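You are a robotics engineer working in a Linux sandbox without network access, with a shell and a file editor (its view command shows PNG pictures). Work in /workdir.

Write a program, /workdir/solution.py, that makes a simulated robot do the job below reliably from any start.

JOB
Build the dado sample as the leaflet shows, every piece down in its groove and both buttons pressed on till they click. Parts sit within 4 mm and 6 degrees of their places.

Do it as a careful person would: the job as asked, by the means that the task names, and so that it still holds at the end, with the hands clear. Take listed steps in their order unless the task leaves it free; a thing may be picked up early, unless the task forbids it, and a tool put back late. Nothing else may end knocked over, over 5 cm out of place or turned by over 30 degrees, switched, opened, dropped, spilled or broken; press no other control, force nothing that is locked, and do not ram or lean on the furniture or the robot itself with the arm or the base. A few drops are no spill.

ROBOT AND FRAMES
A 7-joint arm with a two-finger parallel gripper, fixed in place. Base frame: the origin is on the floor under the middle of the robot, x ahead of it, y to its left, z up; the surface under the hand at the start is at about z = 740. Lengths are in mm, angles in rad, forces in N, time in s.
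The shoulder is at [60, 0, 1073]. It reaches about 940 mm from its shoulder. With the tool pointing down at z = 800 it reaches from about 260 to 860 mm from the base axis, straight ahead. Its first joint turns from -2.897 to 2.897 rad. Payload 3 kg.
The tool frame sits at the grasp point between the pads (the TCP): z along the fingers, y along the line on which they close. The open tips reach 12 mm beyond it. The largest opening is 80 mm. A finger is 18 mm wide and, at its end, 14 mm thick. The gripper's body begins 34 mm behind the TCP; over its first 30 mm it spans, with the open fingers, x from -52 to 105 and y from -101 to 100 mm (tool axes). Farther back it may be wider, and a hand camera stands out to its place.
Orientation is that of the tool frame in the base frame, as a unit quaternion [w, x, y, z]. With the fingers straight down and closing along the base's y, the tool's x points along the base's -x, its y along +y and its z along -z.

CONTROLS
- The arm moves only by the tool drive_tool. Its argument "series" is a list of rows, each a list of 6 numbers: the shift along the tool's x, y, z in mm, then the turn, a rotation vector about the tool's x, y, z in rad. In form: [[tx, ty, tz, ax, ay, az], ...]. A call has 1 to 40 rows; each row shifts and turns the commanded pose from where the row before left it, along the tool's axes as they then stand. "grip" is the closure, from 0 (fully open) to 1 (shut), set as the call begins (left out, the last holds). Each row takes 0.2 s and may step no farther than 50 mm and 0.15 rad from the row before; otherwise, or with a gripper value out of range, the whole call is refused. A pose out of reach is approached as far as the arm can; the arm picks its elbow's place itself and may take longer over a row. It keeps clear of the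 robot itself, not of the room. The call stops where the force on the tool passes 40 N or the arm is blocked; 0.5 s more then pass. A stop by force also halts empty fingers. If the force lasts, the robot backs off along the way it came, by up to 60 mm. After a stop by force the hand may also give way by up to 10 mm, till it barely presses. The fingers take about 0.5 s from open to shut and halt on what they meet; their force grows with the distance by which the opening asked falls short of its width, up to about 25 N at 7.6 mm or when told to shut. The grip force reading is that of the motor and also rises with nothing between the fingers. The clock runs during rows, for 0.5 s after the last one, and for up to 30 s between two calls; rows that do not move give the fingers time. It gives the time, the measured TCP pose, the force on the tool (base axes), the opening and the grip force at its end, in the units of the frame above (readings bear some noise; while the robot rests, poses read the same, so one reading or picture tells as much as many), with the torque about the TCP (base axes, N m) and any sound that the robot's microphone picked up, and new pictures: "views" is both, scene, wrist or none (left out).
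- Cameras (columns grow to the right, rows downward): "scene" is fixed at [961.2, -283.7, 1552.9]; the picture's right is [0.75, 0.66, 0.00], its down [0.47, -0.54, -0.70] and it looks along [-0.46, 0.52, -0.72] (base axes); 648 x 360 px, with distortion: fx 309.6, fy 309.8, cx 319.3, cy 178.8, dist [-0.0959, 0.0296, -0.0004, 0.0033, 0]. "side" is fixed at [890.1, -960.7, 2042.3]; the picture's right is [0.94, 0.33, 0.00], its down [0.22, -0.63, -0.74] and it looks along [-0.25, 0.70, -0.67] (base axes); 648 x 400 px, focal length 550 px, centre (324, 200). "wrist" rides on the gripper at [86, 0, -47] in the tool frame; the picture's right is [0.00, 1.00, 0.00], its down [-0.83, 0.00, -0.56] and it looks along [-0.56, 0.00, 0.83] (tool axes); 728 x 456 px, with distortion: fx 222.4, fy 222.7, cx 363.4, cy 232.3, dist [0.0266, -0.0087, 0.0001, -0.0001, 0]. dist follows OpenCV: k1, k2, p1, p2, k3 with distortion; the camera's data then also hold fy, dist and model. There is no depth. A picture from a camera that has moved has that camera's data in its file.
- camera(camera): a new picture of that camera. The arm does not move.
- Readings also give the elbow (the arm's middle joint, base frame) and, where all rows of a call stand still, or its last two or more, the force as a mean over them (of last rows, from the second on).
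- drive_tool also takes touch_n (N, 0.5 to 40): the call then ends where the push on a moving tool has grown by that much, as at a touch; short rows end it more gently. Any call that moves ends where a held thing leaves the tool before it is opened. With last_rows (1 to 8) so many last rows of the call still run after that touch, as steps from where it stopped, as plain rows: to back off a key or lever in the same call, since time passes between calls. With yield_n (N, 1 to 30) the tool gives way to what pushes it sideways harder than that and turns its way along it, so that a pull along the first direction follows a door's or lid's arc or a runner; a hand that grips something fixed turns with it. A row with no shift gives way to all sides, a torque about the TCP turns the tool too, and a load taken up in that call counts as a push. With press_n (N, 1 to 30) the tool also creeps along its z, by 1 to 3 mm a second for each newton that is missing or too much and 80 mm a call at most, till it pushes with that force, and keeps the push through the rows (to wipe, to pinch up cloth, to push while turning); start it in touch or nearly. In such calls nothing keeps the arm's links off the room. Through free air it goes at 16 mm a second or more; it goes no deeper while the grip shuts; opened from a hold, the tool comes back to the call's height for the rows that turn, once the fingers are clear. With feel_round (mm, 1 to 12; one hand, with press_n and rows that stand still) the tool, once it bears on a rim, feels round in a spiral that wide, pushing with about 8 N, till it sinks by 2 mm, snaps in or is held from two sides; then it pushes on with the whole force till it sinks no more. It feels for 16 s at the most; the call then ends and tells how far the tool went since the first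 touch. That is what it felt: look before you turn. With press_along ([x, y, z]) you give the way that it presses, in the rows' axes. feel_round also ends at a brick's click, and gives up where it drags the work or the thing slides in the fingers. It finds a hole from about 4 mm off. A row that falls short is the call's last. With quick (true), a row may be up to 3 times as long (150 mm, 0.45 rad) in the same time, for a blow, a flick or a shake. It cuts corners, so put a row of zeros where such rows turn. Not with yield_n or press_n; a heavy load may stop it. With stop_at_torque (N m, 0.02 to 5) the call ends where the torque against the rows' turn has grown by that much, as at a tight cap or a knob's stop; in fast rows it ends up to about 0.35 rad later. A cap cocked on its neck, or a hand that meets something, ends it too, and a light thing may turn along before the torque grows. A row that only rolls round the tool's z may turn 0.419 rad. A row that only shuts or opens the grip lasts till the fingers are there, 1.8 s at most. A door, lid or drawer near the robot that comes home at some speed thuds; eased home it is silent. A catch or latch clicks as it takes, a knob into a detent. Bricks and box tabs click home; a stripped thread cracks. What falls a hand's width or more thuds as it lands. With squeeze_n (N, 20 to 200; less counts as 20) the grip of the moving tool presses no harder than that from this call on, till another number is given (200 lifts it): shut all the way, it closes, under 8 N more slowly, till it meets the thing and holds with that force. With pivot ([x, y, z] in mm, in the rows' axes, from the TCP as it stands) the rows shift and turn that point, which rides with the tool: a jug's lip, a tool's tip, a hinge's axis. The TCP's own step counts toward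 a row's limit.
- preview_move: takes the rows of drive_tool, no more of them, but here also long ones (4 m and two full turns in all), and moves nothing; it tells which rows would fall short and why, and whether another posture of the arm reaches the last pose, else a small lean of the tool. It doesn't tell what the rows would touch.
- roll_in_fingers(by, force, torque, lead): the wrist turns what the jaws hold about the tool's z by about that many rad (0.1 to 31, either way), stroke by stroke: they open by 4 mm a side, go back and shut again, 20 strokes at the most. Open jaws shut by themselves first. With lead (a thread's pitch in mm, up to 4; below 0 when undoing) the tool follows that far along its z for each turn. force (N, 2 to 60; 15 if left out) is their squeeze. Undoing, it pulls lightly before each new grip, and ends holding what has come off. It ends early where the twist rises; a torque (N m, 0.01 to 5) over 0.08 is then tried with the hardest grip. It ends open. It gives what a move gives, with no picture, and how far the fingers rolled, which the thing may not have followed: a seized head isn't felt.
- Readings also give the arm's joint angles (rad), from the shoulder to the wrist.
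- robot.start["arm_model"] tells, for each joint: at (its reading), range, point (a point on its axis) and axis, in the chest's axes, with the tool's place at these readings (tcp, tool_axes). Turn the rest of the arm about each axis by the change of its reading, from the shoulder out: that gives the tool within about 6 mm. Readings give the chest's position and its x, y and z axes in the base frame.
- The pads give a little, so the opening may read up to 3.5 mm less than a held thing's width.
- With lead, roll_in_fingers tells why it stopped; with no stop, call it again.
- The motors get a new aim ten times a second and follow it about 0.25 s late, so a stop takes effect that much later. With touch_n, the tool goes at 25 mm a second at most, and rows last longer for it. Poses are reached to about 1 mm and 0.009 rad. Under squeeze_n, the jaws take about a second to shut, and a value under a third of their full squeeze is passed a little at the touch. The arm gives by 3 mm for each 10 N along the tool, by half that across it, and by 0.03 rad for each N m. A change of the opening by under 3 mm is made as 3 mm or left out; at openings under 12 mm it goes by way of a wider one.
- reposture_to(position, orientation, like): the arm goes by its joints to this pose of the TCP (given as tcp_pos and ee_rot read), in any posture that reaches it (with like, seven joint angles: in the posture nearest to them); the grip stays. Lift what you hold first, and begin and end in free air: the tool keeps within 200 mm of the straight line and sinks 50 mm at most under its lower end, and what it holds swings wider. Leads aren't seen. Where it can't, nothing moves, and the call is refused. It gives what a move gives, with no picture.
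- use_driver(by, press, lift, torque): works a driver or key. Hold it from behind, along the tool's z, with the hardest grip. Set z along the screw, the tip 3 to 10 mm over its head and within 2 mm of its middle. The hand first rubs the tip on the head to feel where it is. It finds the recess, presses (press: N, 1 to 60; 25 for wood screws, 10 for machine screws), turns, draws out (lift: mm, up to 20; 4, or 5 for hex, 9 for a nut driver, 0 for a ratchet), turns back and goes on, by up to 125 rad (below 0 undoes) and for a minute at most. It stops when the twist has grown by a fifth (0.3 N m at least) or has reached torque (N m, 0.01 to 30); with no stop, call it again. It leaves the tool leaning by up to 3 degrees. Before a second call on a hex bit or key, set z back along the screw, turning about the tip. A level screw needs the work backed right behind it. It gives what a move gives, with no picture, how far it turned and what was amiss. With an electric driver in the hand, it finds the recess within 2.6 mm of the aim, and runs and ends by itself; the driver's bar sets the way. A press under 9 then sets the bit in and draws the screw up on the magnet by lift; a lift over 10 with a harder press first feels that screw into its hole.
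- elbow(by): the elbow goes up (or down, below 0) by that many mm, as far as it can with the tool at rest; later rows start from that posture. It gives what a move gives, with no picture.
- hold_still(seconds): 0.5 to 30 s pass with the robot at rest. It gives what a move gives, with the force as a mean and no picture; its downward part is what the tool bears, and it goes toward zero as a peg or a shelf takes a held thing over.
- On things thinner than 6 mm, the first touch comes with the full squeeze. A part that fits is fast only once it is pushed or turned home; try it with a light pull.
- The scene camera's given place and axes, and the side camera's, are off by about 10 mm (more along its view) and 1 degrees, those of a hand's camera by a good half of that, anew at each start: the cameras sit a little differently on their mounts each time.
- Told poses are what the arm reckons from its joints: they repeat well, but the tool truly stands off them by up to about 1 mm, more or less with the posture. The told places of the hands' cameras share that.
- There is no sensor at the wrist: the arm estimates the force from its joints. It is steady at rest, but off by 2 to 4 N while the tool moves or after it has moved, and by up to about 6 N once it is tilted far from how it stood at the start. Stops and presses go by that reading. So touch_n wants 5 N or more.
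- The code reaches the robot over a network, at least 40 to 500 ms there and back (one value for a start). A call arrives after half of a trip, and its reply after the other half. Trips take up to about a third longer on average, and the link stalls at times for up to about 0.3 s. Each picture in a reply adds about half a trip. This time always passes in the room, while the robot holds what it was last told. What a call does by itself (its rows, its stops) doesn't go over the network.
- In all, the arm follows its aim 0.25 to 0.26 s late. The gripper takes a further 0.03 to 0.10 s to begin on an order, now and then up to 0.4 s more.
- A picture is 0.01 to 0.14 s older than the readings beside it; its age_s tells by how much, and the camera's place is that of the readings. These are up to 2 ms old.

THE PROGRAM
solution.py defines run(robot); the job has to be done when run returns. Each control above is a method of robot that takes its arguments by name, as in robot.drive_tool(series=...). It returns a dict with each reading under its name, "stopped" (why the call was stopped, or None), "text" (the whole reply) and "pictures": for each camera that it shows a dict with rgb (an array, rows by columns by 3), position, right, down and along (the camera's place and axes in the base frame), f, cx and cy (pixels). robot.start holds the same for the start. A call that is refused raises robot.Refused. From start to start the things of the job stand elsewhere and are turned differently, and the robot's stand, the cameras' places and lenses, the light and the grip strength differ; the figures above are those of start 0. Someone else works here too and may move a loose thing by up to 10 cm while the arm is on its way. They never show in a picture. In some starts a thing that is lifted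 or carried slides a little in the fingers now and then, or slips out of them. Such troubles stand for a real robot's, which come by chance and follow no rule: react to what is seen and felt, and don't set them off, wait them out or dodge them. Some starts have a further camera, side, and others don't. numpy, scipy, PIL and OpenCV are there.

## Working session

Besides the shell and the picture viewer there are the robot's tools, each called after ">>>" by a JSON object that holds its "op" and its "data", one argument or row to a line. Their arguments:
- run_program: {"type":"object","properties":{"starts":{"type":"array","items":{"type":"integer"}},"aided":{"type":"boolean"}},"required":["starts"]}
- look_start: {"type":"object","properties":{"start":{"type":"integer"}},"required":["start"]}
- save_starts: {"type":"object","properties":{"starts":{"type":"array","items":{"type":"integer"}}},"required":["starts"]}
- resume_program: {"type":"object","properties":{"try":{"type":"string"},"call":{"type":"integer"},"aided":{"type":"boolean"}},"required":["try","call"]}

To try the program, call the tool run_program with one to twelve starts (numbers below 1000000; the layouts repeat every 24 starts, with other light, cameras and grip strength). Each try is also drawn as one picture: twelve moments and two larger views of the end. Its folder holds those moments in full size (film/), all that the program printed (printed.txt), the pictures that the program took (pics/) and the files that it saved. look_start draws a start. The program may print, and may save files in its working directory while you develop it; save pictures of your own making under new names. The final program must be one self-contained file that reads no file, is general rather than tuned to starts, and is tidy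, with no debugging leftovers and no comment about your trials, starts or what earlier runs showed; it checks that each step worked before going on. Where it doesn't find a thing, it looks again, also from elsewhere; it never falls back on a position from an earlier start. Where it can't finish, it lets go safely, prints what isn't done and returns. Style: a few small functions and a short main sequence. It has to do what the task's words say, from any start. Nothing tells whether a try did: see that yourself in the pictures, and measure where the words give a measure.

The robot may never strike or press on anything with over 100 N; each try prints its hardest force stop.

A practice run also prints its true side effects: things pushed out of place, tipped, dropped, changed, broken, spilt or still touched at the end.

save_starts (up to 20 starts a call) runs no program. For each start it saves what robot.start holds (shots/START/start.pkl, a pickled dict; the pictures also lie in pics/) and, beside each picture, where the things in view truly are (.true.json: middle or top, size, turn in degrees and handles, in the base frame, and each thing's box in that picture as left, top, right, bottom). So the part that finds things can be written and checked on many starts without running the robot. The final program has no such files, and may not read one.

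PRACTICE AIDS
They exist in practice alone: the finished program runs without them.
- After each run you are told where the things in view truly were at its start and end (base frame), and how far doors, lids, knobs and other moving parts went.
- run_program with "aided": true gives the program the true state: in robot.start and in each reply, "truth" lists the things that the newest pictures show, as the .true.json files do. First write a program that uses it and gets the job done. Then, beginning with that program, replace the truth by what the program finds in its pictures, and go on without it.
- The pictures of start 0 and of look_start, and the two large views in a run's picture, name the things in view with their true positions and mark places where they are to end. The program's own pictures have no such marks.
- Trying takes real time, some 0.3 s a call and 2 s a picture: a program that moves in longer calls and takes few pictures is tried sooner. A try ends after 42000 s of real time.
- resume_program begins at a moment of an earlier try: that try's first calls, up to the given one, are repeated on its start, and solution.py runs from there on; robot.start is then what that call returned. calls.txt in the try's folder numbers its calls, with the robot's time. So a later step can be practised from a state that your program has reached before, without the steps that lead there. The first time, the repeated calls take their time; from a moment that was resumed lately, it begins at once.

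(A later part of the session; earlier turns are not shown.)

```bash
cd /workdir; sed -n 1,520p src/j_work.py
```

```text
# ---------------------------------------------------------------- looking round

SURVEY = [(0, -90, 6, 90), (-360, -80, 18, 90), (-340, -20, 7, 0), (-100, -80, 16, -90), (130, -20, 32, 90),
          (340, -20, 7, 180), (360, -80, 18, 90)]  # x and y of what is looked at, the camera's lean and its bearing
OTHER_VIEWS = sorted(itertools.product((0, 15, -15, 30), (0, 30, -30, 60, -60, 100, -100, 140, -140, 180), (0, 50, 100, 180)),
                     key=lambda change: np.abs(change) @ (2, 1, 0.7))
STORE = {SKIRTING: -92, SHOE: -136, TOP_RAIL: -184, CHAIR_RAIL: -238.5}
UNSEEN = Boxes.of([(*TABLE_SPAN[:4], 0, 260)])


class Trouble(Exception):
    """Something didn't go as planned."""


def demand(condition, complaint):
    if not condition:
        raise Trouble(complaint)


def bearing_of(way):
    return np.degrees(np.arctan2(way[1], way[0]))


class Scout:
    """Takes the hand's camera round and keeps the bench's account of things true."""

    def __init__(self, robot):
        self.arm, self.held, self.gripped, self.grasp = Arm(robot), None, None, None
        pictures = [Picture(data, self.arm.pose, 80) for data in robot.start["pictures"].values()]
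        self.bench = Bench(spot_board(pictures)[0], pictures)

    def hazards(self):
        """All that stands about, with room round each loose part in case it has been moved."""
        loose = [apply(part.pose, part.kind.shape.corners) for part in self.bench.loose(self.held)]
        margins = Boxes.of([np.c_[corners.min(0) - (90, 90, 0), corners.max(0) + (90, 90, 0)] for corners in loose])
        return Boxes.join([self.bench.boxes(self.held), margins, ROBOT_FOOT])

    def aim(self, target, lean, bearing, distance, obstacles, hiders=NOTHING):
        """Points the camera at a target from about that side, or from as near to that as the arm can get."""
        arm = self.arm
        for tip, turn, further in OTHER_VIEWS:
            tool = arm.looking(target, lean + tip, bearing + turn, distance + further)
            hand = hand_boxes(80).at(tool)
            if hand.gap(obstacles) < 25 or hiders.hides(apply(tool, arm.camera[:3, 3]), target[None])[0]:
                continue
            if arm.joints.strain(arm.joints.posture(tool)) < 0.7 and arm.travel(tool, obstacles):
                return True
        return False

    def survey(self, turn=0):
        """Pictures of the whole table from well above it."""
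        kit = self.bench.kit
        obstacles = Boxes.join([UNSEEN.at(kit), ROBOT_FOOT])
        self.arm.grip(80)
        pictures = [self.arm.picture() for x, y, lean, bearing in SURVEY
                    if self.aim(apply(kit, (x, y, 0)), lean, bearing + turn + bearing_of(kit[:3, 0]), 430, obstacles)]
        demand(len(pictures) > 2, "the arm can't get round the table")
        return pictures

    def find_kit(self):
        """Finds the board, and from its edges how the camera really sits. Gives the pictures that this took."""
        for turn in (0, 25, -25):
            pictures = self.survey(turn)
            rough = spot_board(pictures)[0]
            mount, kit, merit = max((calibrate(pictures, rough @ frame(y * Y)) for y in (-15, 0, 15)), key=lambda fit: fit[2])
            self.bench = Bench(kit, pictures)
            LOG(self, 'kit', None, None, len(pictures), '%.2f' % merit, delta(np.eye(4), mount), delta(rough, kit))
            if merit > 0.2:
                self.arm.mount = mount
                for picture in pictures:
                    picture.pose = picture.pose @ mount
                return pictures
        raise Trouble("the board isn't to be seen")

    def take_stock(self):
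        """Finds the leaflet and the parts. Those that don't show well are looked for again when they are needed."""
        pictures, bench = self.find_kit(), self.bench
        bench = self.bench
        bench.parts = [Part(BEADBOARD, bench.kit @ frame((x, y, 0))) for x in (-RACK_X, RACK_X) for y in RACK_YS]
        for kind in (LEAFLET, SKIRTING, CHAIR_RAIL, TOP_RAIL, SHOE, POST, POST, PLINTH, PLINTH, BUTTON, BUTTON):
            part = Part(kind, bench.kit @ frame(STORE[kind] * Y) if kind in STORE else None)
            sure, pose = search(bench, part, pictures, bench.spots(kind), 5)
            part.pose = pose if sure > LIKELY or kind is LEAFLET else None
            part.pictures = pictures
            bench.parts.append(part)
            LOG(self, 'stock', None, part, '%.1f' % sure, where(self, kind, pose))
        LOG(self, 'survey', pictures, None)

    def look(self, near_base=False):
        """A picture whose place has been set right by the kit's edges in it, and the tool's place with it."""
        picture, bench = self.arm.picture(), self.bench
        if self.held:
            self.held.pose = picture.tool @ self.grasp
        self.arm.drift = bench.register(picture, near_base)
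        picture.move(self.arm.drift)
        if self.held:
            self.held.pose = picture.tool @ self.grasp
        return picture

    def locate(self, part):
        """Finds the part from close by and from three sides, looking further afield if it has gone."""
        bench, distance = self.bench, 150 + 0.35 * part.kind.shape.size.max()
        self.arm.grip(80)
        for turn in (0, 25, -25, 40):
            if part.pose is None:
                sure, part.pose = search(bench, part, self.survey(turn), bench.spots(part.kind), 5)
                LOG(self, 'sought', None, part, '%.1f' % sure, where(self, part.kind, part.pose))
            was, spots = part.middle, bench.spots(part.kind)
            part.pictures = [self.look() for side in (-70, 0, 70)
                             if self.aim(was, 25, bearing_of(was) + side + turn, distance, self.hazards(), bench.boxes(part))]
            demand(part.pictures, f"there is no way to look at the {part.kind.name}")
            sure, part.pose = search(bench, part, part.pictures, spots[np.linalg.norm(spots - was, axis=1) < 170], 3)
            LOG(self, 'locate', part.pictures, part, '%.1f' % sure, where(self, part.kind, part.pose), 'moved %.1f' % np.linalg.norm(part.middle - was))
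            if sure < LIKELY:
                part.pose = None
            elif np.linalg.norm(part.middle - was) < 40:
                part.checked += 1
                return
        raise Trouble(f"a {part.kind.name} isn't to be found")

    def look_at_held(self, near_base):
        """Finds how the part sits between the pads. False if it doesn't show."""
        picture, part = self.look(near_base), self.held
        part.pose = picture.tool @ self.gripped
        merit, pose, has_slid = in_hand(self.bench, part, picture)
        if merit > 0.22:
            self.grasp = inv(picture.tool) @ pose
            self.gripped = self.grasp if has_slid else self.gripped
        part.pose = picture.tool @ self.grasp
        LOG(self, 'held', picture, part, '%.2f' % merit, delta(np.eye(4), inv(picture.tool) @ pose @ inv(self.gripped)), 'SLID' * int(has_slid), 'base %.2f' % self.bench.merit, delta(self.bench.kit, self.bench.base))
        return merit > 0.22


# ---------------------------------------------------------------- the work

PECKS = [(0, 0, 0)] + [(x * r, y * r, 0) for r in (0.5, 1.0, 1.6) for x, y in ((0, 1), (0, -1), (1.4, 0), (-1.4, 0))]


def squared(grasp, planned):
    """The part's pose in the hand once the pads have centred it and laid it flat."""
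    off = grasp @ inv(planned)
    return frame(off[:3, 3] * (1, 0, 1), rotvec(off) * Y) @ planned


class Builder(Scout):
    """Moves the parts."""

    def go(self, tool):
        load = self.held.kind.shape.bulk.at(self.grasp) if self.held else NOTHING
        demand(self.arm.travel(tool, self.hazards(), load), self.arm.reply["stopped"] or "there is no way for the arm")

    def lower(self, by, force=6):
        """Goes straight down, till something is touched at the latest."""
        steps = between(self.arm.pose, shifted(self.arm.pose, -by * Z), 1.5)
        self.arm.drive(steps[:4] + steps[4:-7:3] + steps[4:][-7:], touch_n=force)
        self.check_hold()

    def check_hold(self):
        demand(not self.held or self.arm.opening > self.held.kind.shape.size.min() - 4, "a part has left the fingers")

    def clearance(self, part, tool):
        """How far the tool has to be raised for the fingers to be well above the part."""
        return max(45, part.boxes.corners()[:, 2].max() + 20 - finger_boxes(40).at(tool).corners()[:, 2].min())

    def hover(self, part, move):
        """Goes over the part and looks again. False if it isn't as the move takes it to be."""
        planned, tool = part.pose, part.pose @ move.like @ move.hold.tool
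        self.go(shifted(tool, self.clearance(part, tool) * Z))
        picture = self.look()
        merit, pose = fitted(self.bench, part, planned, [*part.pictures, picture], (6, 4, 3, 2, 1.5))
        near = shown(part.kind.shape, pose, [picture], self.bench.boxes(part))
        LOG(self, 'hover', picture, part, '%.2f %.2f' % (merit, near), delta(planned, pose))
        if near < 0.25 / 3 ** part.checked - 0.01:
            self.locate(part)
            return False
        part.pose, part.pictures = pose, [*part.pictures, picture]
        return part.kind.same(pose, planned, 5)

    def pick(self, part, move):
        arm, hold = self.arm, move.hold
        part.pose = part.pose @ move.like
        tool = part.pose @ hold.tool
        arm.grip(room_for(tool, hold.width, self.bench.boxes(part))[0])
        arm.settle(shifted(tool, (self.clearance(part, tool) - 12) * Z), within=0.6)
        arm.drive([*between(arm.pose, tool), tool], touch_n=6)
        LOG(self, 'down', None, part, delta(tool, arm.pose), arm.reply['stopped'], '%.1f' % arm.opening)
        demand(apart(arm.pose, tool)[0] < 2.5, f"the fingers don't get round the {part.kind.name}")
        arm.grip(0)
        LOG(self, 'grip', None, part, delta(tool, arm.pose), '%.1f' % arm.opening, arm.reply['gripper_force'])
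        demand(abs(arm.opening - hold.width + 1) < 3.5, f"the fingers have missed the {part.kind.name}")
        part.pictures = []
        self.held, self.gripped = part, squared(inv(arm.pose) @ part.pose, inv(hold.tool))
        self.grasp = self.gripped
        demand(arm.rise(30), f"the {part.kind.name} doesn't come up")

    def underside(self, place):
        """The corners, in the tool's frame, that the held part stands on at that place."""
        corners = self.held.kind.shape.corners
        heights = apply(place, corners)[:, 2]
        return apply(self.grasp, corners[heights < heights.min() + 1])

    def heights(self, place):
        """How far these corners are above that place."""
        corners = self.underside(place)
        return (apply(self.arm.pose, corners) - apply(place @ inv(self.grasp), corners))[:, 2]

    def come_over(self, place, height, within):
        self.arm.settle(shifted(place, height * Z) @ inv(self.grasp), self.underside(place), within)

    def carry(self, place, height, near_base):
        self.go(shifted(place, height * Z) @ inv(self.grasp))
        self.check_hold()
        demand(self.look_at_held(near_base), f"the {self.held.kind.name} doesn't show in the fingers")
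        hand = hand_boxes(self.arm.opening).at(place @ inv(self.grasp))
        demand(hand.gap(self.bench.boxes(self.held)) > -2.5, f"the {self.held.kind.name} has slid too far")

    def put_down(self, place):
        self.carry(place, 25, False)
        self.come_over(place, 10, 0.6)
        self.lower(self.heights(place).min() + 6)
        LOG(self, 'floor', None, self.held, delta(place, self.arm.pose @ self.grasp), bool(self.arm.reply['stopped']))
        demand(self.heights(place).min() < 9, f"the {self.held.kind.name} doesn't get down to its rest")
        self.let_go()

    def enter(self, seat, mouth, stop, pecks):
        """Takes the held part through a mouth down to a stop (heights above its seat) by small tries. Gives the one that went."""
        arm, part, base = self.arm, self.held, self.bench
        for peck in pecks:
            height = self.heights(base.base @ seat).min()
            if height < mouth + 6:
                arm.drive([shifted(arm.pose, (mouth + 9 - height) * Z)])
                self.look_at_held(True)
            place = base.base @ seat
            self.lower(self.heights(place).min() - mouth - 4)
            self.come_over(place @ frame(peck), mouth + 2.5, 0.25)
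            before = delta(place, arm.pose @ self.grasp)  # DEV
            self.lower(mouth + 2.5 - (stop or -4))
            touched = arm.reply['stopped']  # DEV
            if part.kind.shape.size[0] > 100:
                self.look_at_held(True)
            LOG(self, 'peck', None, part, mouth, peck, before, '->', delta(place, arm.pose @ self.grasp), '%.1f' % self.heights(place).max(), bool(touched))
            if self.heights(place).max() < min(stop + 3.5 + 5 * (part.kind is BUTTON), mouth - 2):
                return peck
        raise Trouble(f"the {part.kind.name} doesn't go in")

    def insert(self, place, mouths):
        """Carries the held part over its place on the base, takes it down through the mouths above that, and lets go."""
        seat, pecks = inv(self.bench.base) @ place, PECKS
        self.carry(place, mouths[0] + 22, True)
        for mouth, stop in zip(mouths, [mouth + 5 for mouth in mouths[1:]] + [0]):
            went = self.enter(seat, mouth, stop, pecks)
            pecks = sorted(PECKS, key=lambda peck: peck != went)
        lever = (self.arm.pose[:3, 3] - place[:3, 3]) @ place[:3, 0]
        if abs(lever) > 30:  # draws a rail's far end off the groove's rim, should it ride there
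            self.arm.drive([shifted(self.arm.pose, np.sign(lever) * by * place[:3, 0] + 0.5 * Z) for by in (1, 2, 2, 0.8, 0.8)])
        self.let_go()

    def let_go(self):
        arm, part = self.arm, self.held
        part.pose, part.checked, self.held = arm.pose @ self.grasp, 0, None
        arm.grip(room_for(arm.pose, arm.opening + 0.5, self.bench.boxes(part))[0])
        arm.rise(self.clearance(part, arm.pose))

    def rake(self, part):
        """Pushes a part that lies against or on a ledge clear of it with the open fingers, so that they get round it."""
        arm, obstacles = self.arm, self.bench.boxes(part)
        across = unit(np.cross(Z, part.pose[:3, part.kind.shape.size.argmax()]))
        half, steps = np.ptp(part.boxes.corners() @ across) / 2, np.arange(-50, 51)
        heights = ground(obstacles, part.middle + np.outer(steps, across))
        if heights[0] < heights[-1]:
            across, heights = -across, heights[::-1]
        ledge, top = steps[heights > heights[0] - 1].max(), part.boxes.corners()[:, 2].max()
        end = apply(inv(self.bench.kit), part.middle + (ledge + 20 + half) * across)
        demand(ledge < 25 and top > heights[0] + 4 and end[1] > TABLE_SPAN[2] + 10, f"there is no way to take the {part.kind.name}")
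        start = (part.middle - (half + 15) * across) * (1, 1, 0) + (heights[0] + 12) * Z
        tool = min((frame(start, np.c_[x, np.cross(x, Z), -Z]) for x in (across, -across)),
                   key=lambda T: arm.joints.strain(arm.joints.posture(T)) - hand_boxes(80).at(T).gap(obstacles.take(obstacles.c[:, 2] > heights[0] + 10)))
        arm.grip(80)
        self.go(shifted(tool, 40 * Z))
        self.lower(44)
        arm.rise(1.5)
        arm.drive(between(arm.pose, shifted(arm.pose, ((part.middle - arm.pose[:3, 3]) @ across + ledge + 11) * across), 1.5), touch_n=12)
        LOG(self, 'rake', None, part, ledge, delta(tool, arm.pose), arm.reply['stopped'])
        arm.drive([shifted(arm.pose, -4 * across)])
        arm.rise(60)
        self.locate(part)

    def park(self, part, keep_clear=NOTHING, pinned=()):
        """Puts a part aside, the same way up."""
        keep_clear = Boxes.join([keep_clear, WORK_ROOM.at(self.bench.kit)])
        rests = [rest for rest in rests_for(self.bench, part, keep_clear) if rest[0][2, :3] @ part.pose[2, :3] > 0.8]
        self.bring(part, rests, (), keep_clear, pinned)

    def bring(self, part, goals, mouths=(), keep_clear=NOTHING, pinned=()):
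        """Brings a part to one of the goals, by way of rests if need be, and moves aside what is in the way."""
        bench = self.bench
        for _ in range(12):
            if part.pose is None or part.kind in (PLINTH, CHAIR_RAIL, BUTTON) and not part.checked:
                self.locate(part)
            planner = Planner(self.arm.joints, bench, part, bench.loose(part, *pinned))
            move = planner.first_move(goals, rests_for(bench, part, keep_clear))
            LOG(self, 'plan', None, part, move and plan_words(self, part, move))
            if not move:
                self.rake(part)
            elif move.blockers:
                self.park(move.blockers[0], Boxes.join([keep_clear, move.room.grown(15)]), (*pinned, part))
            elif self.hover(part, move):
                self.pick(part, move)
                if move.last and mouths:
                    self.insert(move.place, mouths)
                else:
                    self.put_down(move.place)
                if move.last:
                    return
        raise Trouble(f"the {part.kind.name} doesn't get to its place")

    def fetch(self, part):
        """Brings a small part to the front if it lies where the work will bar the way to it."""
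        for _ in range(3):
            if part.kind in (PLINTH, BUTTON) and part.pose is not None and BEHIND.depth(apply(inv(self.bench.kit), part.middle[None]))[0] < 0:
                try:
                    self.park(part)
                except Trouble as trouble:
                    print("Trying again:", trouble)
                    self.recover()

    def recover(self):
        """Gets the hand free after some trouble, with what it holds put down safely."""
        arm, part = self.arm, self.held
        if part and arm.opening > 5:
            arm.rise(30)
            planner = Planner(arm.joints, self.bench, part, [])
            rest = planner.rest_for(Hold(inv(self.grasp), arm.opening, 0), rests_for(self.bench, part))
            try:
                demand(rest is not None, "there is no rest")
                self.put_down(rest)
            except Trouble:
                arm.drive(between(arm.pose, shifted(arm.pose, -400 * Z)), touch_n=6)
                self.let_go()
        else:
            if part:
                part.pose = None
            self.held = None
            arm.grip(max(arm.opening, 20))
            arm.rise(60)

    def press(self, button, home, clicks):
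        """Presses a button on with the shut fingers, harder each time, till there has been one more click."""
        arm = self.arm
        top = home @ frame((0, 0, BUTTON.shape.size[2] + 12)) @ turned(X, 180)
        tool = min((top @ turned(Z, angle) for angle in range(0, 360, 90)), key=lambda T: apart(T, arm.pose)[1])
        arm.grip(0)
        self.go(shifted(tool, 25 * Z))
        for force in (15, 26, 40):
            if arm.clicks == clicks:
                arm.settle(shifted(tool, 10 * Z), within=0.6)
                arm.drive(between(arm.pose, shifted(tool, -29 * Z), 1.1), touch_n=force)
                LOG(self, 'press', None, button, force, delta(tool, arm.pose), arm.reply['ft_force'], arm.reply.get('heard'))
                arm.rise(12)
        arm.rise(45)
        demand(arm.clicks > clicks, "a button doesn't click")

    def sits(self, part, home):
        """Whether the part is seen to be down in its place, rather than riding on a rim with one end or both."""
        bench, shape = self.bench, part.kind.shape
        for side in (None, 0, 35, -35)[int(shape.size[0] > 100):]:
            if side is not None:
                self.aim(part.middle, 50, bearing_of(bench.base[:3, 1]) + side, 150 + shape.size[0] / 5, self.hazards())
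            picture, hiders, fits = self.look(True), bench.boxes(part), []
            for up, tip in ((0, 0), (4, 1), (4, -1), (8, 0)):
                pose = home @ frame(up * Z, tip * 8 / max(shape.size[0], 200) * Y)
                pose = align([(shape, pose)], [picture], hiders, frame(part.middle), [0.7] * 3 + [0.01] * 3, (5, 4, 3, 2, 1.5)) @ pose
                fits.append((shown(shape, pose, [picture], hiders) - 0.004 * up, pose))
            merit, pose = max(fits, key=lambda fit: fit[0])
            LOG(self, 'after', picture, part, side, '%.2f' % merit, delta(home, pose), *('%.2f' % fit[0] for fit in fits))
            if merit > 0.3 and part.kind.down_in(pose, home):
                return True
        return False

    def fit(self, kind, foot, mouths):
        """One step of the leaflet. False if it can't be done."""
        bench, clicks = self.bench, self.arm.clicks

        def home():
            return bench.base @ frame(foot)
        part = min((p for p in bench.parts if p.kind is kind and not p.seated),
                   key=lambda p: 1e4 if p.pose is None else np.linalg.norm(p.middle - home()[:3, 3]))
        for attempt in range(6):
            try:
                if attempt:
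                    self.locate(part)
                if not attempt or not kind.down_in(part.pose, home() @ frame(2.5 * (kind is BUTTON) * Z)):
                    self.bring(part, [(home() @ like, 0) for like in kind.alike], mouths)
                    demand(kind is BUTTON or self.sits(part, min((home() @ like for like in kind.alike), key=lambda T: apart(T, part.pose)[1])),
                           f"the {kind.name} doesn't sit in its place")
                if kind is BUTTON:
                    self.press(part, home(), clicks)
                part.pose, part.seated = home(), True
                return True
            except Trouble as trouble:
                print("Trying again:", trouble)
                self.recover()
        return False
```

```bash
cd /workdir; cat src/a_geom.py src/b_shapes.py src/b2_kit.py src/b3_parts.py src/c_arm.py
```

```text
import functools
import itertools
from collections import namedtuple

import cv2
import numpy as np
from numpy.linalg import inv
from scipy import ndimage
from scipy.spatial import ConvexHull, cKDTree
from scipy.spatial.transform import Rotation

X, Y, Z = np.eye(3)


# ---------------------------------------------------------------- geometry

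def unit(v):
    return v / np.linalg.norm(v, axis=-1, keepdims=True)


def frame(pos=(0, 0, 0), rot=None):
    """A 4x4 pose from a position and a rotation (matrix or rotation vector)."""
    T = np.eye(4)
    T[:3, 3] = pos
    if rot is not None:
        rot = np.asarray(rot, float)
        T[:3, :3] = rot if rot.ndim == 2 else cv2.Rodrigues(rot)[0]
    return T


def turned(axis, degrees):
    return frame(rot=np.radians(degrees) * np.asarray(axis, float))


def shifted(T, by):
    return frame(by) @ T


def apply(T, points):
    return np.asarray(points, float) @ T[:3, :3].T + T[:3, 3]


def rotvec(R):
    return Rotation.from_matrix(R[:3, :3]).as_rotvec()


def apart(A, B):
    """Distance (mm) and angle (degrees) between two poses."""
    return np.linalg.norm(A[:3, 3] - B[:3, 3]), np.degrees(np.linalg.norm(rotvec(inv(A) @ B)))


def between(A, B, mm=4.0, degrees=0.7):
    """Poses along the straight way from A (left out) to B."""
    dist, angle = apart(A, B)
    n = int(max(1, np.ceil(dist / mm), np.ceil(angle / degrees)))
    turn = rotvec(inv(A) @ B)
    return [frame(A[:3, 3] + (B[:3, 3] - A[:3, 3]) * k, (A @ frame(rot=turn * k))[:3, :3])
            for k in np.arange(1, n + 1) / n]


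class Boxes:
    """A set of oriented boxes: middles c, axes R and half sizes h."""

    def __init__(self, c, R, h):
        self.c, self.R, self.h = c, R, h

    @staticmethod
    def of(spans):
        """From rows of (x0, x1, y0, y1, z0, z1)."""
        s = np.array(spans, float).reshape(-1, 3, 2)
        return Boxes(s.mean(2), np.tile(np.eye(3), (len(s), 1, 1)), np.ptp(s, axis=2) / 2)

    @staticmethod
    def join(sets):
        sets = [Boxes.of([])] + list(sets)
        return Boxes(*(np.concatenate([getattr(s, k) for s in sets]) for k in "cRh"))

    def at(self, T):
        return Boxes(apply(T, self.c), T[:3, :3] @ self.R, self.h)

    def take(self, which):
        return Boxes(self.c[which], self.R[which], self.h[which])

    def grown(self, by):
        return Boxes(self.c, self.R, self.h + by)

    def corners(self):
        signs = np.array(list(itertools.product((-1, 1), repeat=3)))
        return (self.c[:, None] + np.einsum("bij,bkj->bki", self.R, signs * self.h[:, None])).reshape(-1, 3)

    def local(self, points):
        return np.einsum("bji,nbj->nbi", self.R, points[:, None] - self.c)

    def depth(self, points):
        """How far each point lies outside the boxes (below 0: inside)."""
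        return (np.abs(self.local(points)) - self.h).max(2).min(1, initial=1e3)

    def hides(self, eye, points, slack=0.6):
        """Which points have a box between them and the eye."""
        way, to_box = points - eye, self.c - eye
        reach = np.linalg.norm(way, axis=1)
        n, b = np.nonzero((to_box ** 2).sum(1) - (way @ to_box.T / reach[:, None]) ** 2 < (self.h ** 2).sum(1))
        start, way = self.local(eye[None])[0][b], np.einsum("nji,nj->ni", self.R[b], way[n]) + 1e-9
        low, high = (-self.h[b] - start) / way, (self.h[b] - start) / way
        inside = np.minimum(np.maximum(low, high).min(1), 1) - np.maximum(np.minimum(low, high).max(1), 0)
        return np.bincount(n[inside * reach[n] > slack], minlength=len(points)) > 0

    def gap(self, other, far=30.0):
        """The least distance to other boxes by separating axes (below 0: overlap), far at most."""
        spread = [np.einsum("bij,bj->bi", np.abs(s.R), s.h) for s in (self, other)]
        i, j = np.nonzero((np.abs(self.c[:, None] - other.c) - spread[0][:, None] - spread[1] < far).all(2))
        if not len(i):
            return far
        A, B = self.R[i].transpose(0, 2, 1), other.R[j].transpose(0, 2, 1)
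        axes = np.concatenate([A, B, np.cross(A[:, :, None], B[:, None]).reshape(-1, 9, 3)], 1)
        size = np.linalg.norm(axes, axis=2)
        span = np.abs(axes @ (self.c[i] - other.c[j])[:, :, None])
        span -= np.abs(axes @ self.R[i]) @ self.h[i][:, :, None] + np.abs(axes @ other.R[j]) @ other.h[j][:, :, None]
        return min(far, np.where(size > 1e-3, span[:, :, 0] / np.maximum(size, 1e-3), -1e9).max(1).min())


NOTHING = Boxes.of([])


# ---------------------------------------------------------------- shapes

def carve(spans, cuts):
    """Boxes that are left of the spans when the cuts are taken out."""
    spans = [np.array(s, float).reshape(3, 2) for s in spans]
    for cut in np.array(cuts, float).reshape(-1, 3, 2):
        left = []
        for s in spans:
            if (np.minimum(s[:, 1], cut[:, 1]) <= np.maximum(s[:, 0], cut[:, 0])).any():
                left.append(s)
                continue
            for axis, end in itertools.product((2, 1, 0), (0, 1)):
                if s[axis, 0] < cut[axis, end] < s[axis, 1]:
                    left.append(s.copy())
                    left[-1][axis, 1 - end] = s[axis, end] = cut[axis, end]
        spans = left
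    return spans


def along_edge(a, b, pitch):
    n = int(np.clip(np.linalg.norm(b - a) / pitch, 1, 36))
    return a + (b - a) * ((np.arange(n) + 0.5) / n)[:, None]


def prism(profile, half):
    """Corners of a (y, z) profile drawn out along x."""
    return [(x, y, z) for x in (-half, half) for y, z in profile]


def lathe(profile, sides=20):
    """Corners of a (radius, z) profile turned about z."""
    return [(r * np.cos(a), r * np.sin(a), z) for r, z in profile for a in np.arange(sides) * 2 * np.pi / sides]


class Shape:
    """A thing made of boxes less cuts, of convex hulls, and of round holes (x, y, z, radius, facing) drawn on it.

    It keeps points on its edges, each with the edge's way and the normals of the two faces that meet there.
    """

    def __init__(self, spans=(), cuts=(), hulls=(), holes=(), pitch=3.0, bulk=None):
        self.solid = Boxes.of(carve(spans, cuts))
        self.bulk = Boxes.join([self.solid, Boxes.of(bulk or [np.c_[np.min(h, 0), np.max(h, 0)] for h in hulls])])
        rows = [*self._box_edges([*spans, *cuts], pitch), *self._hull_edges(hulls, pitch), *self._rims(holes)]
        self.points, self.ways, self.face_a, self.face_b = np.array(rows).transpose(1, 0, 2)
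        self.crease = (self.face_a * self.face_b).sum(1) < 0.77
        self.corners = np.concatenate([self.solid.corners(), *hulls])
        self.corners = self.corners[ConvexHull(self.corners).vertices]
        self.low, self.high = self.corners.min(0), self.corners.max(0)
        self.middle, self.size = (self.low + self.high) / 2, self.high - self.low

    def _box_edges(self, spans, pitch):
        quarters = np.array([(1, 1), (1, -1), (-1, -1), (-1, 1)])
        for s, k in itertools.product(np.array(spans, float).reshape(-1, 3, 2), range(3)):
            i, j = (k + 1) % 3, (k + 2) % 3
            across = np.eye(3)[[i, j]]
            for corner in itertools.product(s[i], s[j]):
                ends = np.array(corner) @ across + np.outer(s[k], np.eye(3)[k])
                for p in along_edge(*ends, pitch):
                    filled = self.solid.depth(p + 0.2 * quarters @ across) < 1e-6
                    if filled.sum() % 2:
                        out = -quarters[filled].sum(0)
                        yield p, np.eye(3)[k], out[0] * across[0], out[1] * across[1]

    def _hull_edges(self, hulls, pitch):
        for corners in hulls:
            hull = ConvexHull(corners)
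            for f, k in itertools.product(range(len(hull.simplices)), range(3)):
                g = hull.neighbors[f, k]
                normals = hull.equations[[f, g], :3]
                if f < g and normals[0] @ normals[1] < 0.9999:
                    a, b = hull.points[np.delete(hull.simplices[f], k)]
                    points = along_edge(a, b, pitch)
                    yield from ((p, unit(b - a), *normals) for p in points[self.solid.depth(points) > 0.1])

    @staticmethod
    def _rims(holes):
        for (x, y, z, r, facing), a in itertools.product(holes, np.arange(16) * np.pi / 8):
            out = np.array([np.cos(a), np.sin(a), 0])
            yield (x, y, z) + r * out, np.cross(Z, out), facing * Z, np.zeros(3)

    def facing(self, eye, index):
        """Those of the indexed edge points that show as an edge to an eye given in the shape's frame."""
        to_eye = unit(eye - self.points[index])
        a, b = (to_eye * self.face_a[index]).sum(1), (to_eye * self.face_b[index]).sum(1)
        return index[np.where(self.crease[index], np.maximum(a, b) > 0.05, a * b < 0)]


# ---------------------------------------------------------------- the kit (mm; x along the base, y to its back, z up from the board)

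def both_ends(span):
    return [span, (-span[1], -span[0], *span[2:])]


TABLE_Z, BOARD_THICK = 740.0, 12.0
RACK_X, RACK_YS = 265.0, (-200, -140, -80, -20)
BOARD_SPAN = (-430, 430, -265, 65, -BOARD_THICK, 0)
TABLE_SPAN = (-610, 610, -322, 505, -BOARD_THICK - 40, -BOARD_THICK)
BOARD = Shape([BOARD_SPAN])
FITTINGS = Shape(
    [BOARD_SPAN, *both_ends((235, 295, -225, 25, 0, 18)), *both_ends((334.5, 386.5, -98, -62, 0, 14)),
     *both_ends((334.5, 386.5, -16, 36, 0, 22))],
    [*[s for y in RACK_YS for s in both_ends((244, 286, y - 6.6, y + 6.6, 0, 18))],
     *both_ends((344.2, 376.6, -88.6, -71.4, 0, 14)), *both_ends((351, 370, -2.6, 22.6, 0, 22))], pitch=4,
    bulk=both_ends((98, 122, -85.4, -79, 0, 13)) + both_ends((98, 122, -105, -98.6, 0, 13)))
BASE = Shape(
    [(-185, 185, -55, 40, 0, 30)],
    [(-146.5, 146.5, -6.6, 6.6, 18, 30), (-136.8, 136.8, -23, -9.8, 20, 30), (-133.8, 133.8, -41, -25.8, 25, 30),
     *both_ends((146.5, 165.5, -12.5, 12.5, 8, 30)), *both_ends((139.9, 172.1, -35.6, -18.4, 20, 30))], pitch=3)


class Kind:
    """A sort of part. Its origin is the middle of its foot, z is up and its front looks to -y.

    spots: x, y and z values of where the pads may sit. alike: turns that leave it as it was.
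    flips: turns after which it fills about the same room. faces: the ways in which it can rest.
    """

    def __init__(self, name, colour, shape, spots=(), alike=(), lean=None):
        self.name, self.colour, self.shape, self.spots, self.round = name, colour, shape, spots, len(alike) > 1
        self.alike, self.flips = [np.eye(4)] + [self.about_middle(turn) for turn in alike], [np.eye(4)]
        for R in () if lean else Rotation.create_group("O").as_matrix():
            flip = self.about_middle(frame(rot=R))
            if np.abs(np.abs(R) @ shape.size - shape.size).max() < 6.5 and not any(self.same(flip, f) for f in self.flips):
                self.flips.append(flip)
        ups = [turned(X, lean)] if lean else [turned(X, a) for a in (0, 90, 180, 270)] + [turned(Y, 90), turned(Y, 270)]
        self.faces = [up[:3, :3] for up in ups if lean or self.round or self.steady(up[:3, :3])]

    def steady(self, R):
        """Whether the part stays standing when it is put down turned like this."""
        corners = (self.shape.corners - self.shape.middle) @ R.T
        foot = corners[corners[:, 2] < corners[:, 2].min() + 0.1, :2]
        return min(*foot.max(0), *-foot.min(0)) > max(3.5, corners[:, 2].max() / 12)

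    def same(self, A, B, mm=3.0, degrees=10.0):
        """Whether two poses of such a part are as good as one."""
        A, B = (T @ frame(self.shape.middle) for T in (A, B))
        if self.round:
            return apart(A, B)[0] < mm and A[:3, 2] @ B[:3, 2] > np.cos(np.radians(degrees))
        return any(np.less(apart(A @ frame(rot=like[:3, :3]), B), (mm, degrees)).all() for like in self.alike)

    def down_in(self, pose, home):
        """Whether a part in this pose is at home with all of its foot."""
        rise = (apply(pose, self.shape.corners) - home[:3, 3]) @ home[:3, 2]
        return self.same(pose, home, 4, 6) and rise.max() < self.shape.size[2] + 3

    def about_middle(self, turn):
        return frame(self.shape.middle) @ turn @ frame(-self.shape.middle)


SHOE = Kind("shoe moulding", "cream",
            Shape(hulls=[prism([(7, 0), (-7, 0), (-7, 9), (-4.4, 14.4), (1.6, 18.3), (7, 19)], 133)], pitch=1.5),
            ((52, -52), (0,), (15.5, 11)))
SKIRTING = Kind("skirting board", "green",
                Shape(hulls=[prism([(6, 0), (-6, 0), (-6, 38.3), (2, 48), (6, 48)], 136)], pitch=1.5,
                      bulk=[(-136, 136, -6, 6, 0, 41), (-136, 136, -3.8, 6, 41, 44.5), (-136, 136, -1, 6, 44.5, 48)]),
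                ((55, -55), (0,), (35, 24)))
POST = Kind("post", "cream",
            Shape([(-18, 18, -15, 15, 22, 150), (-9, 9, -12, 12, 0, 22)], both_ends((9, 18, -6.5, 6.5, 22, 150)),
                  [lathe([(5, 150), (5, 175.5), (3, 178)])], pitch=2),
            ((0, -10, 10), (0, -7, 7), (144, 120, 95, 65, 35)), [turned(Z, 180)])
PLINTH = Kind("plinth block", "green",
              Shape(hulls=[prism([(6, 0), (-6, 0)], 13.5) + prism([(8, 2), (-8, 2), (-8, 59), (8, 59)], 15.5)
                           + prism([(5, 62), (-5, 62)], 12.3)], pitch=2),
              ((0, -7, 7), (0, -4, 4, -7.5, 7.5), (52, 56, 44, 31)), [turned(Z, 180)])
BEADBOARD = Kind("beadboard", "green",
                 Shape([(-20.2, 15.2, -6, 6, 0, 122), (15.2, 20.2, -1.9, 1.9, 0, 122)],
                       [(-20.2, -14.7, -2.6, 2.6, 0, 122)], pitch=2),
                 ((-2, -7, 4), (0, -4, 4), (112, 100, 80, 61)), [turned(X, 180)])
TOP_RAIL = Kind("top rail", "cream",
                Shape([(-136.5, 136.5, -12, 12, 0, 28), (-145, 145, -5.5, 5.5, 14, 28)], [(-136.5, 136.5, -6.6, 6.6, 0, 10)],
                      pitch=2),
                ((55, -55), (0,), (17, 21)), [turned(Z, 180)])
CHAIR_RAIL = Kind("chair rail", "green",
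                  Shape(hulls=[prism([(18, 0), (-17, 0), (-28, 9.3), (-28, 14.3), (-23.7, 18), (18, 18)], 185)],
                        holes=[(x, 0, z, 5.8, up) for x in (-156, 156) for z, up in ((18, 1), (0, -1))]),
                  ((0,), (-5,), (12, 15, 18, 20)))
BUTTON = Kind("button", "red",
              Shape(hulls=[lathe([(11, 0), (11, 12.6), (10.6, 13.6), (7.4, 16.9), (6.5, 17.3)])], holes=[(0, 0, 0, 5, -1)]),
              ((0,), (0, -3, 3), (11.5, 14, 6.5, 3)), [turned(Z, angle) for angle in range(30, 360, 30)])
LEAFLET = Kind("leaflet", "paper", Shape([(-210, 210, 0, 297, -2, 0), (-2, 2, -6, 0, -2, 0)], pitch=10), lean=60)


# The leaflet's steps: what, where its foot belongs, and the heights above that at which it enters something.
STEPS = [(SHOE, (0, -33.4, 25), (5,)), (SKIRTING, (0, -16.4, 20), (10,)),
         *[(POST, (x, 0, 8), (38, 22)) for x in (-156, 156)], *[(PLINTH, (x, -27, 20), (138, 10)) for x in (-156, 156)],
         (BEADBOARD, (-126, 0, 18), (140, 12)), *[(BEADBOARD, (x, 0, 18), (122, 12)) for x in range(-90, 91, 36)],
         (BEADBOARD, (126, 0, 18), (140, 122, 12)), (TOP_RAIL, (0, 0, 130), (28, 14)), (CHAIR_RAIL, (0, 0, 158), (28,)),
         *[(BUTTON, (x, 0, 176), (10,)) for x in (-156, 156)]]


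# ---------------------------------------------------------------- the arm

PALM = Boxes.of([(-21, 21, -102, 102, -46, -34), (-26, 26, -104, 104, -62, -46), (-32, 32, -104, 104, -105, -62),
                 (-52, -30, -18, 18, -84, -41), (70, 108, -18, 18, -80, -38), (20, 90, -8, 8, -108, -58),
                 (-45, 45, -45, 45, -165, -100), (-33, 33, -100, 0, -145, -100)])
OPEN_TIPS = Shape(hulls=[list(itertools.product((8.98, 9), (49.2 * side, 54.15 * side), (-5.7, 9.3))) for side in (-1, 1)],
                  pitch=2)


def finger_boxes(opening):
    rows = []
    for side in (-1, 1):
        for half, inner, outer, z0, z1 in ((9, 0, 14.5, -6, 12), (10, 1, 21, -13, -6), (10.5, 3, 27, -36, -13)):
            rows.append((-half, half, side * (opening / 2 + inner), side * (opening / 2 + outer), z0, z1))
    return Boxes.of(rows)


def hand_boxes(opening):
    return Boxes.join([PALM, finger_boxes(opening)])


class Kinematics:
    """The arm's joints, from the model that the robot tells."""

    def __init__(self, start):
        model = start["arm_model"]
        chest = frame(start["chest position"], np.array(start["chest axes"]).T)
        self.at = np.array(model["at"])
        self.low, self.high = np.array(model["range"]).T
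        self.points = apply(chest, model["point"])
        self.axes = unit(np.array(model["axis"]) @ chest[:3, :3].T)
        self.tool = chest @ frame(model["tcp"], Rotation.from_matrix(np.array(model["tool_axes"]).T).as_matrix())

    def chain(self, q):
        """The tool's pose and each joint's point and axis."""
        T, points, axes = np.eye(4), [], []
        for p, a, angle in zip(self.points, self.axes, q - self.at):
            points.append(T[:3, :3] @ p + T[:3, 3])
            axes.append(T[:3, :3] @ a)
            step = frame(rot=a * angle)
            step[:3, 3] = p - step[:3, :3] @ p
            T = T @ step
        return T @ self.tool, np.array(points), np.array(axes)

    def margin(self, q):
        return min((q - self.low).min(), (self.high - q).min())

    def solve(self, goal, q, easing=0):
        """Joint angles near q that reach the goal, drawn off their limits for some rounds; None if there are none."""
        q = np.array(q, float)
        for k in range(easing + 20):
            T, points, axes = self.chain(q)
            miss = np.r_[(goal[:3, 3] - T[:3, 3]) / 300, cv2.Rodrigues(goal[:3, :3] @ T[:3, :3].T)[0][:, 0]]
            if np.abs(miss).max() < 2e-3 and k >= easing:
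                return q
            J = np.r_[np.cross(axes, T[:3, 3] - points).T / 300, axes.T]
            back = J.T @ inv(J @ J.T + 1e-3 * np.eye(6))
            ease = np.maximum(self.low + 0.35 - q, 0) - np.maximum(q - self.high + 0.35, 0)
            ease[2] -= 0.2 * q[2]
            step = back @ miss + (ease - back @ J @ ease) * (k < easing)
            q = np.clip(q + step / max(1, np.abs(step).max() / 0.5), self.low, self.high)
        return None

    def posture(self, goal):
        """Joint angles, with the elbow up, for a tool pose; None if it is out of reach."""
        wrist = apply(goal, (0, 0, -207)) - self.points[1]
        q = np.array([np.arctan2(wrist[1], wrist[0]), 0.3, 0, 1.9, 0, 0.8, 0])
        twist = (inv(self.chain(q)[0]) @ goal)[:3, :3]
        roll = np.arctan2(twist[1, 0] - twist[0, 1], twist[0, 0] + twist[1, 1])
        middle = (self.low[6] + self.high[6]) / 2
        q[6] = np.clip((roll - middle + np.pi) % (2 * np.pi) - np.pi + middle, self.low[6], self.high[6])
        return self.solve(goal, q, 10) if np.linalg.norm(wrist) < 830 else None

    def strain(self, q):
        """How awkward a posture is, with the elbow swung out or a joint near its end; infinite if it won't do."""
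        return np.inf if q is None or self.margin(q) < 0.08 else abs(q[2]) + 8 * max(0, 0.25 - self.margin(q))

    def links(self, q):
        """Boxes round the wrist and the forearm."""
        T, points, axes = self.chain(q)
        head, forearm = apply(T, (0, 0, -207)), unit(np.cross(axes[5], axes[4]))
        wrist_axes = np.c_[np.cross(axes[5], axes[6]), axes[5], axes[6]]
        return Boxes(np.array([head, points[5], points[5] - 130 * axes[4]]),
                     np.array([wrist_axes, wrist_axes, np.c_[forearm, axes[4], axes[5]]]),
                     np.array([(48, 65, 58), (52, 95, 55), (58, 170, 105)], float))
```

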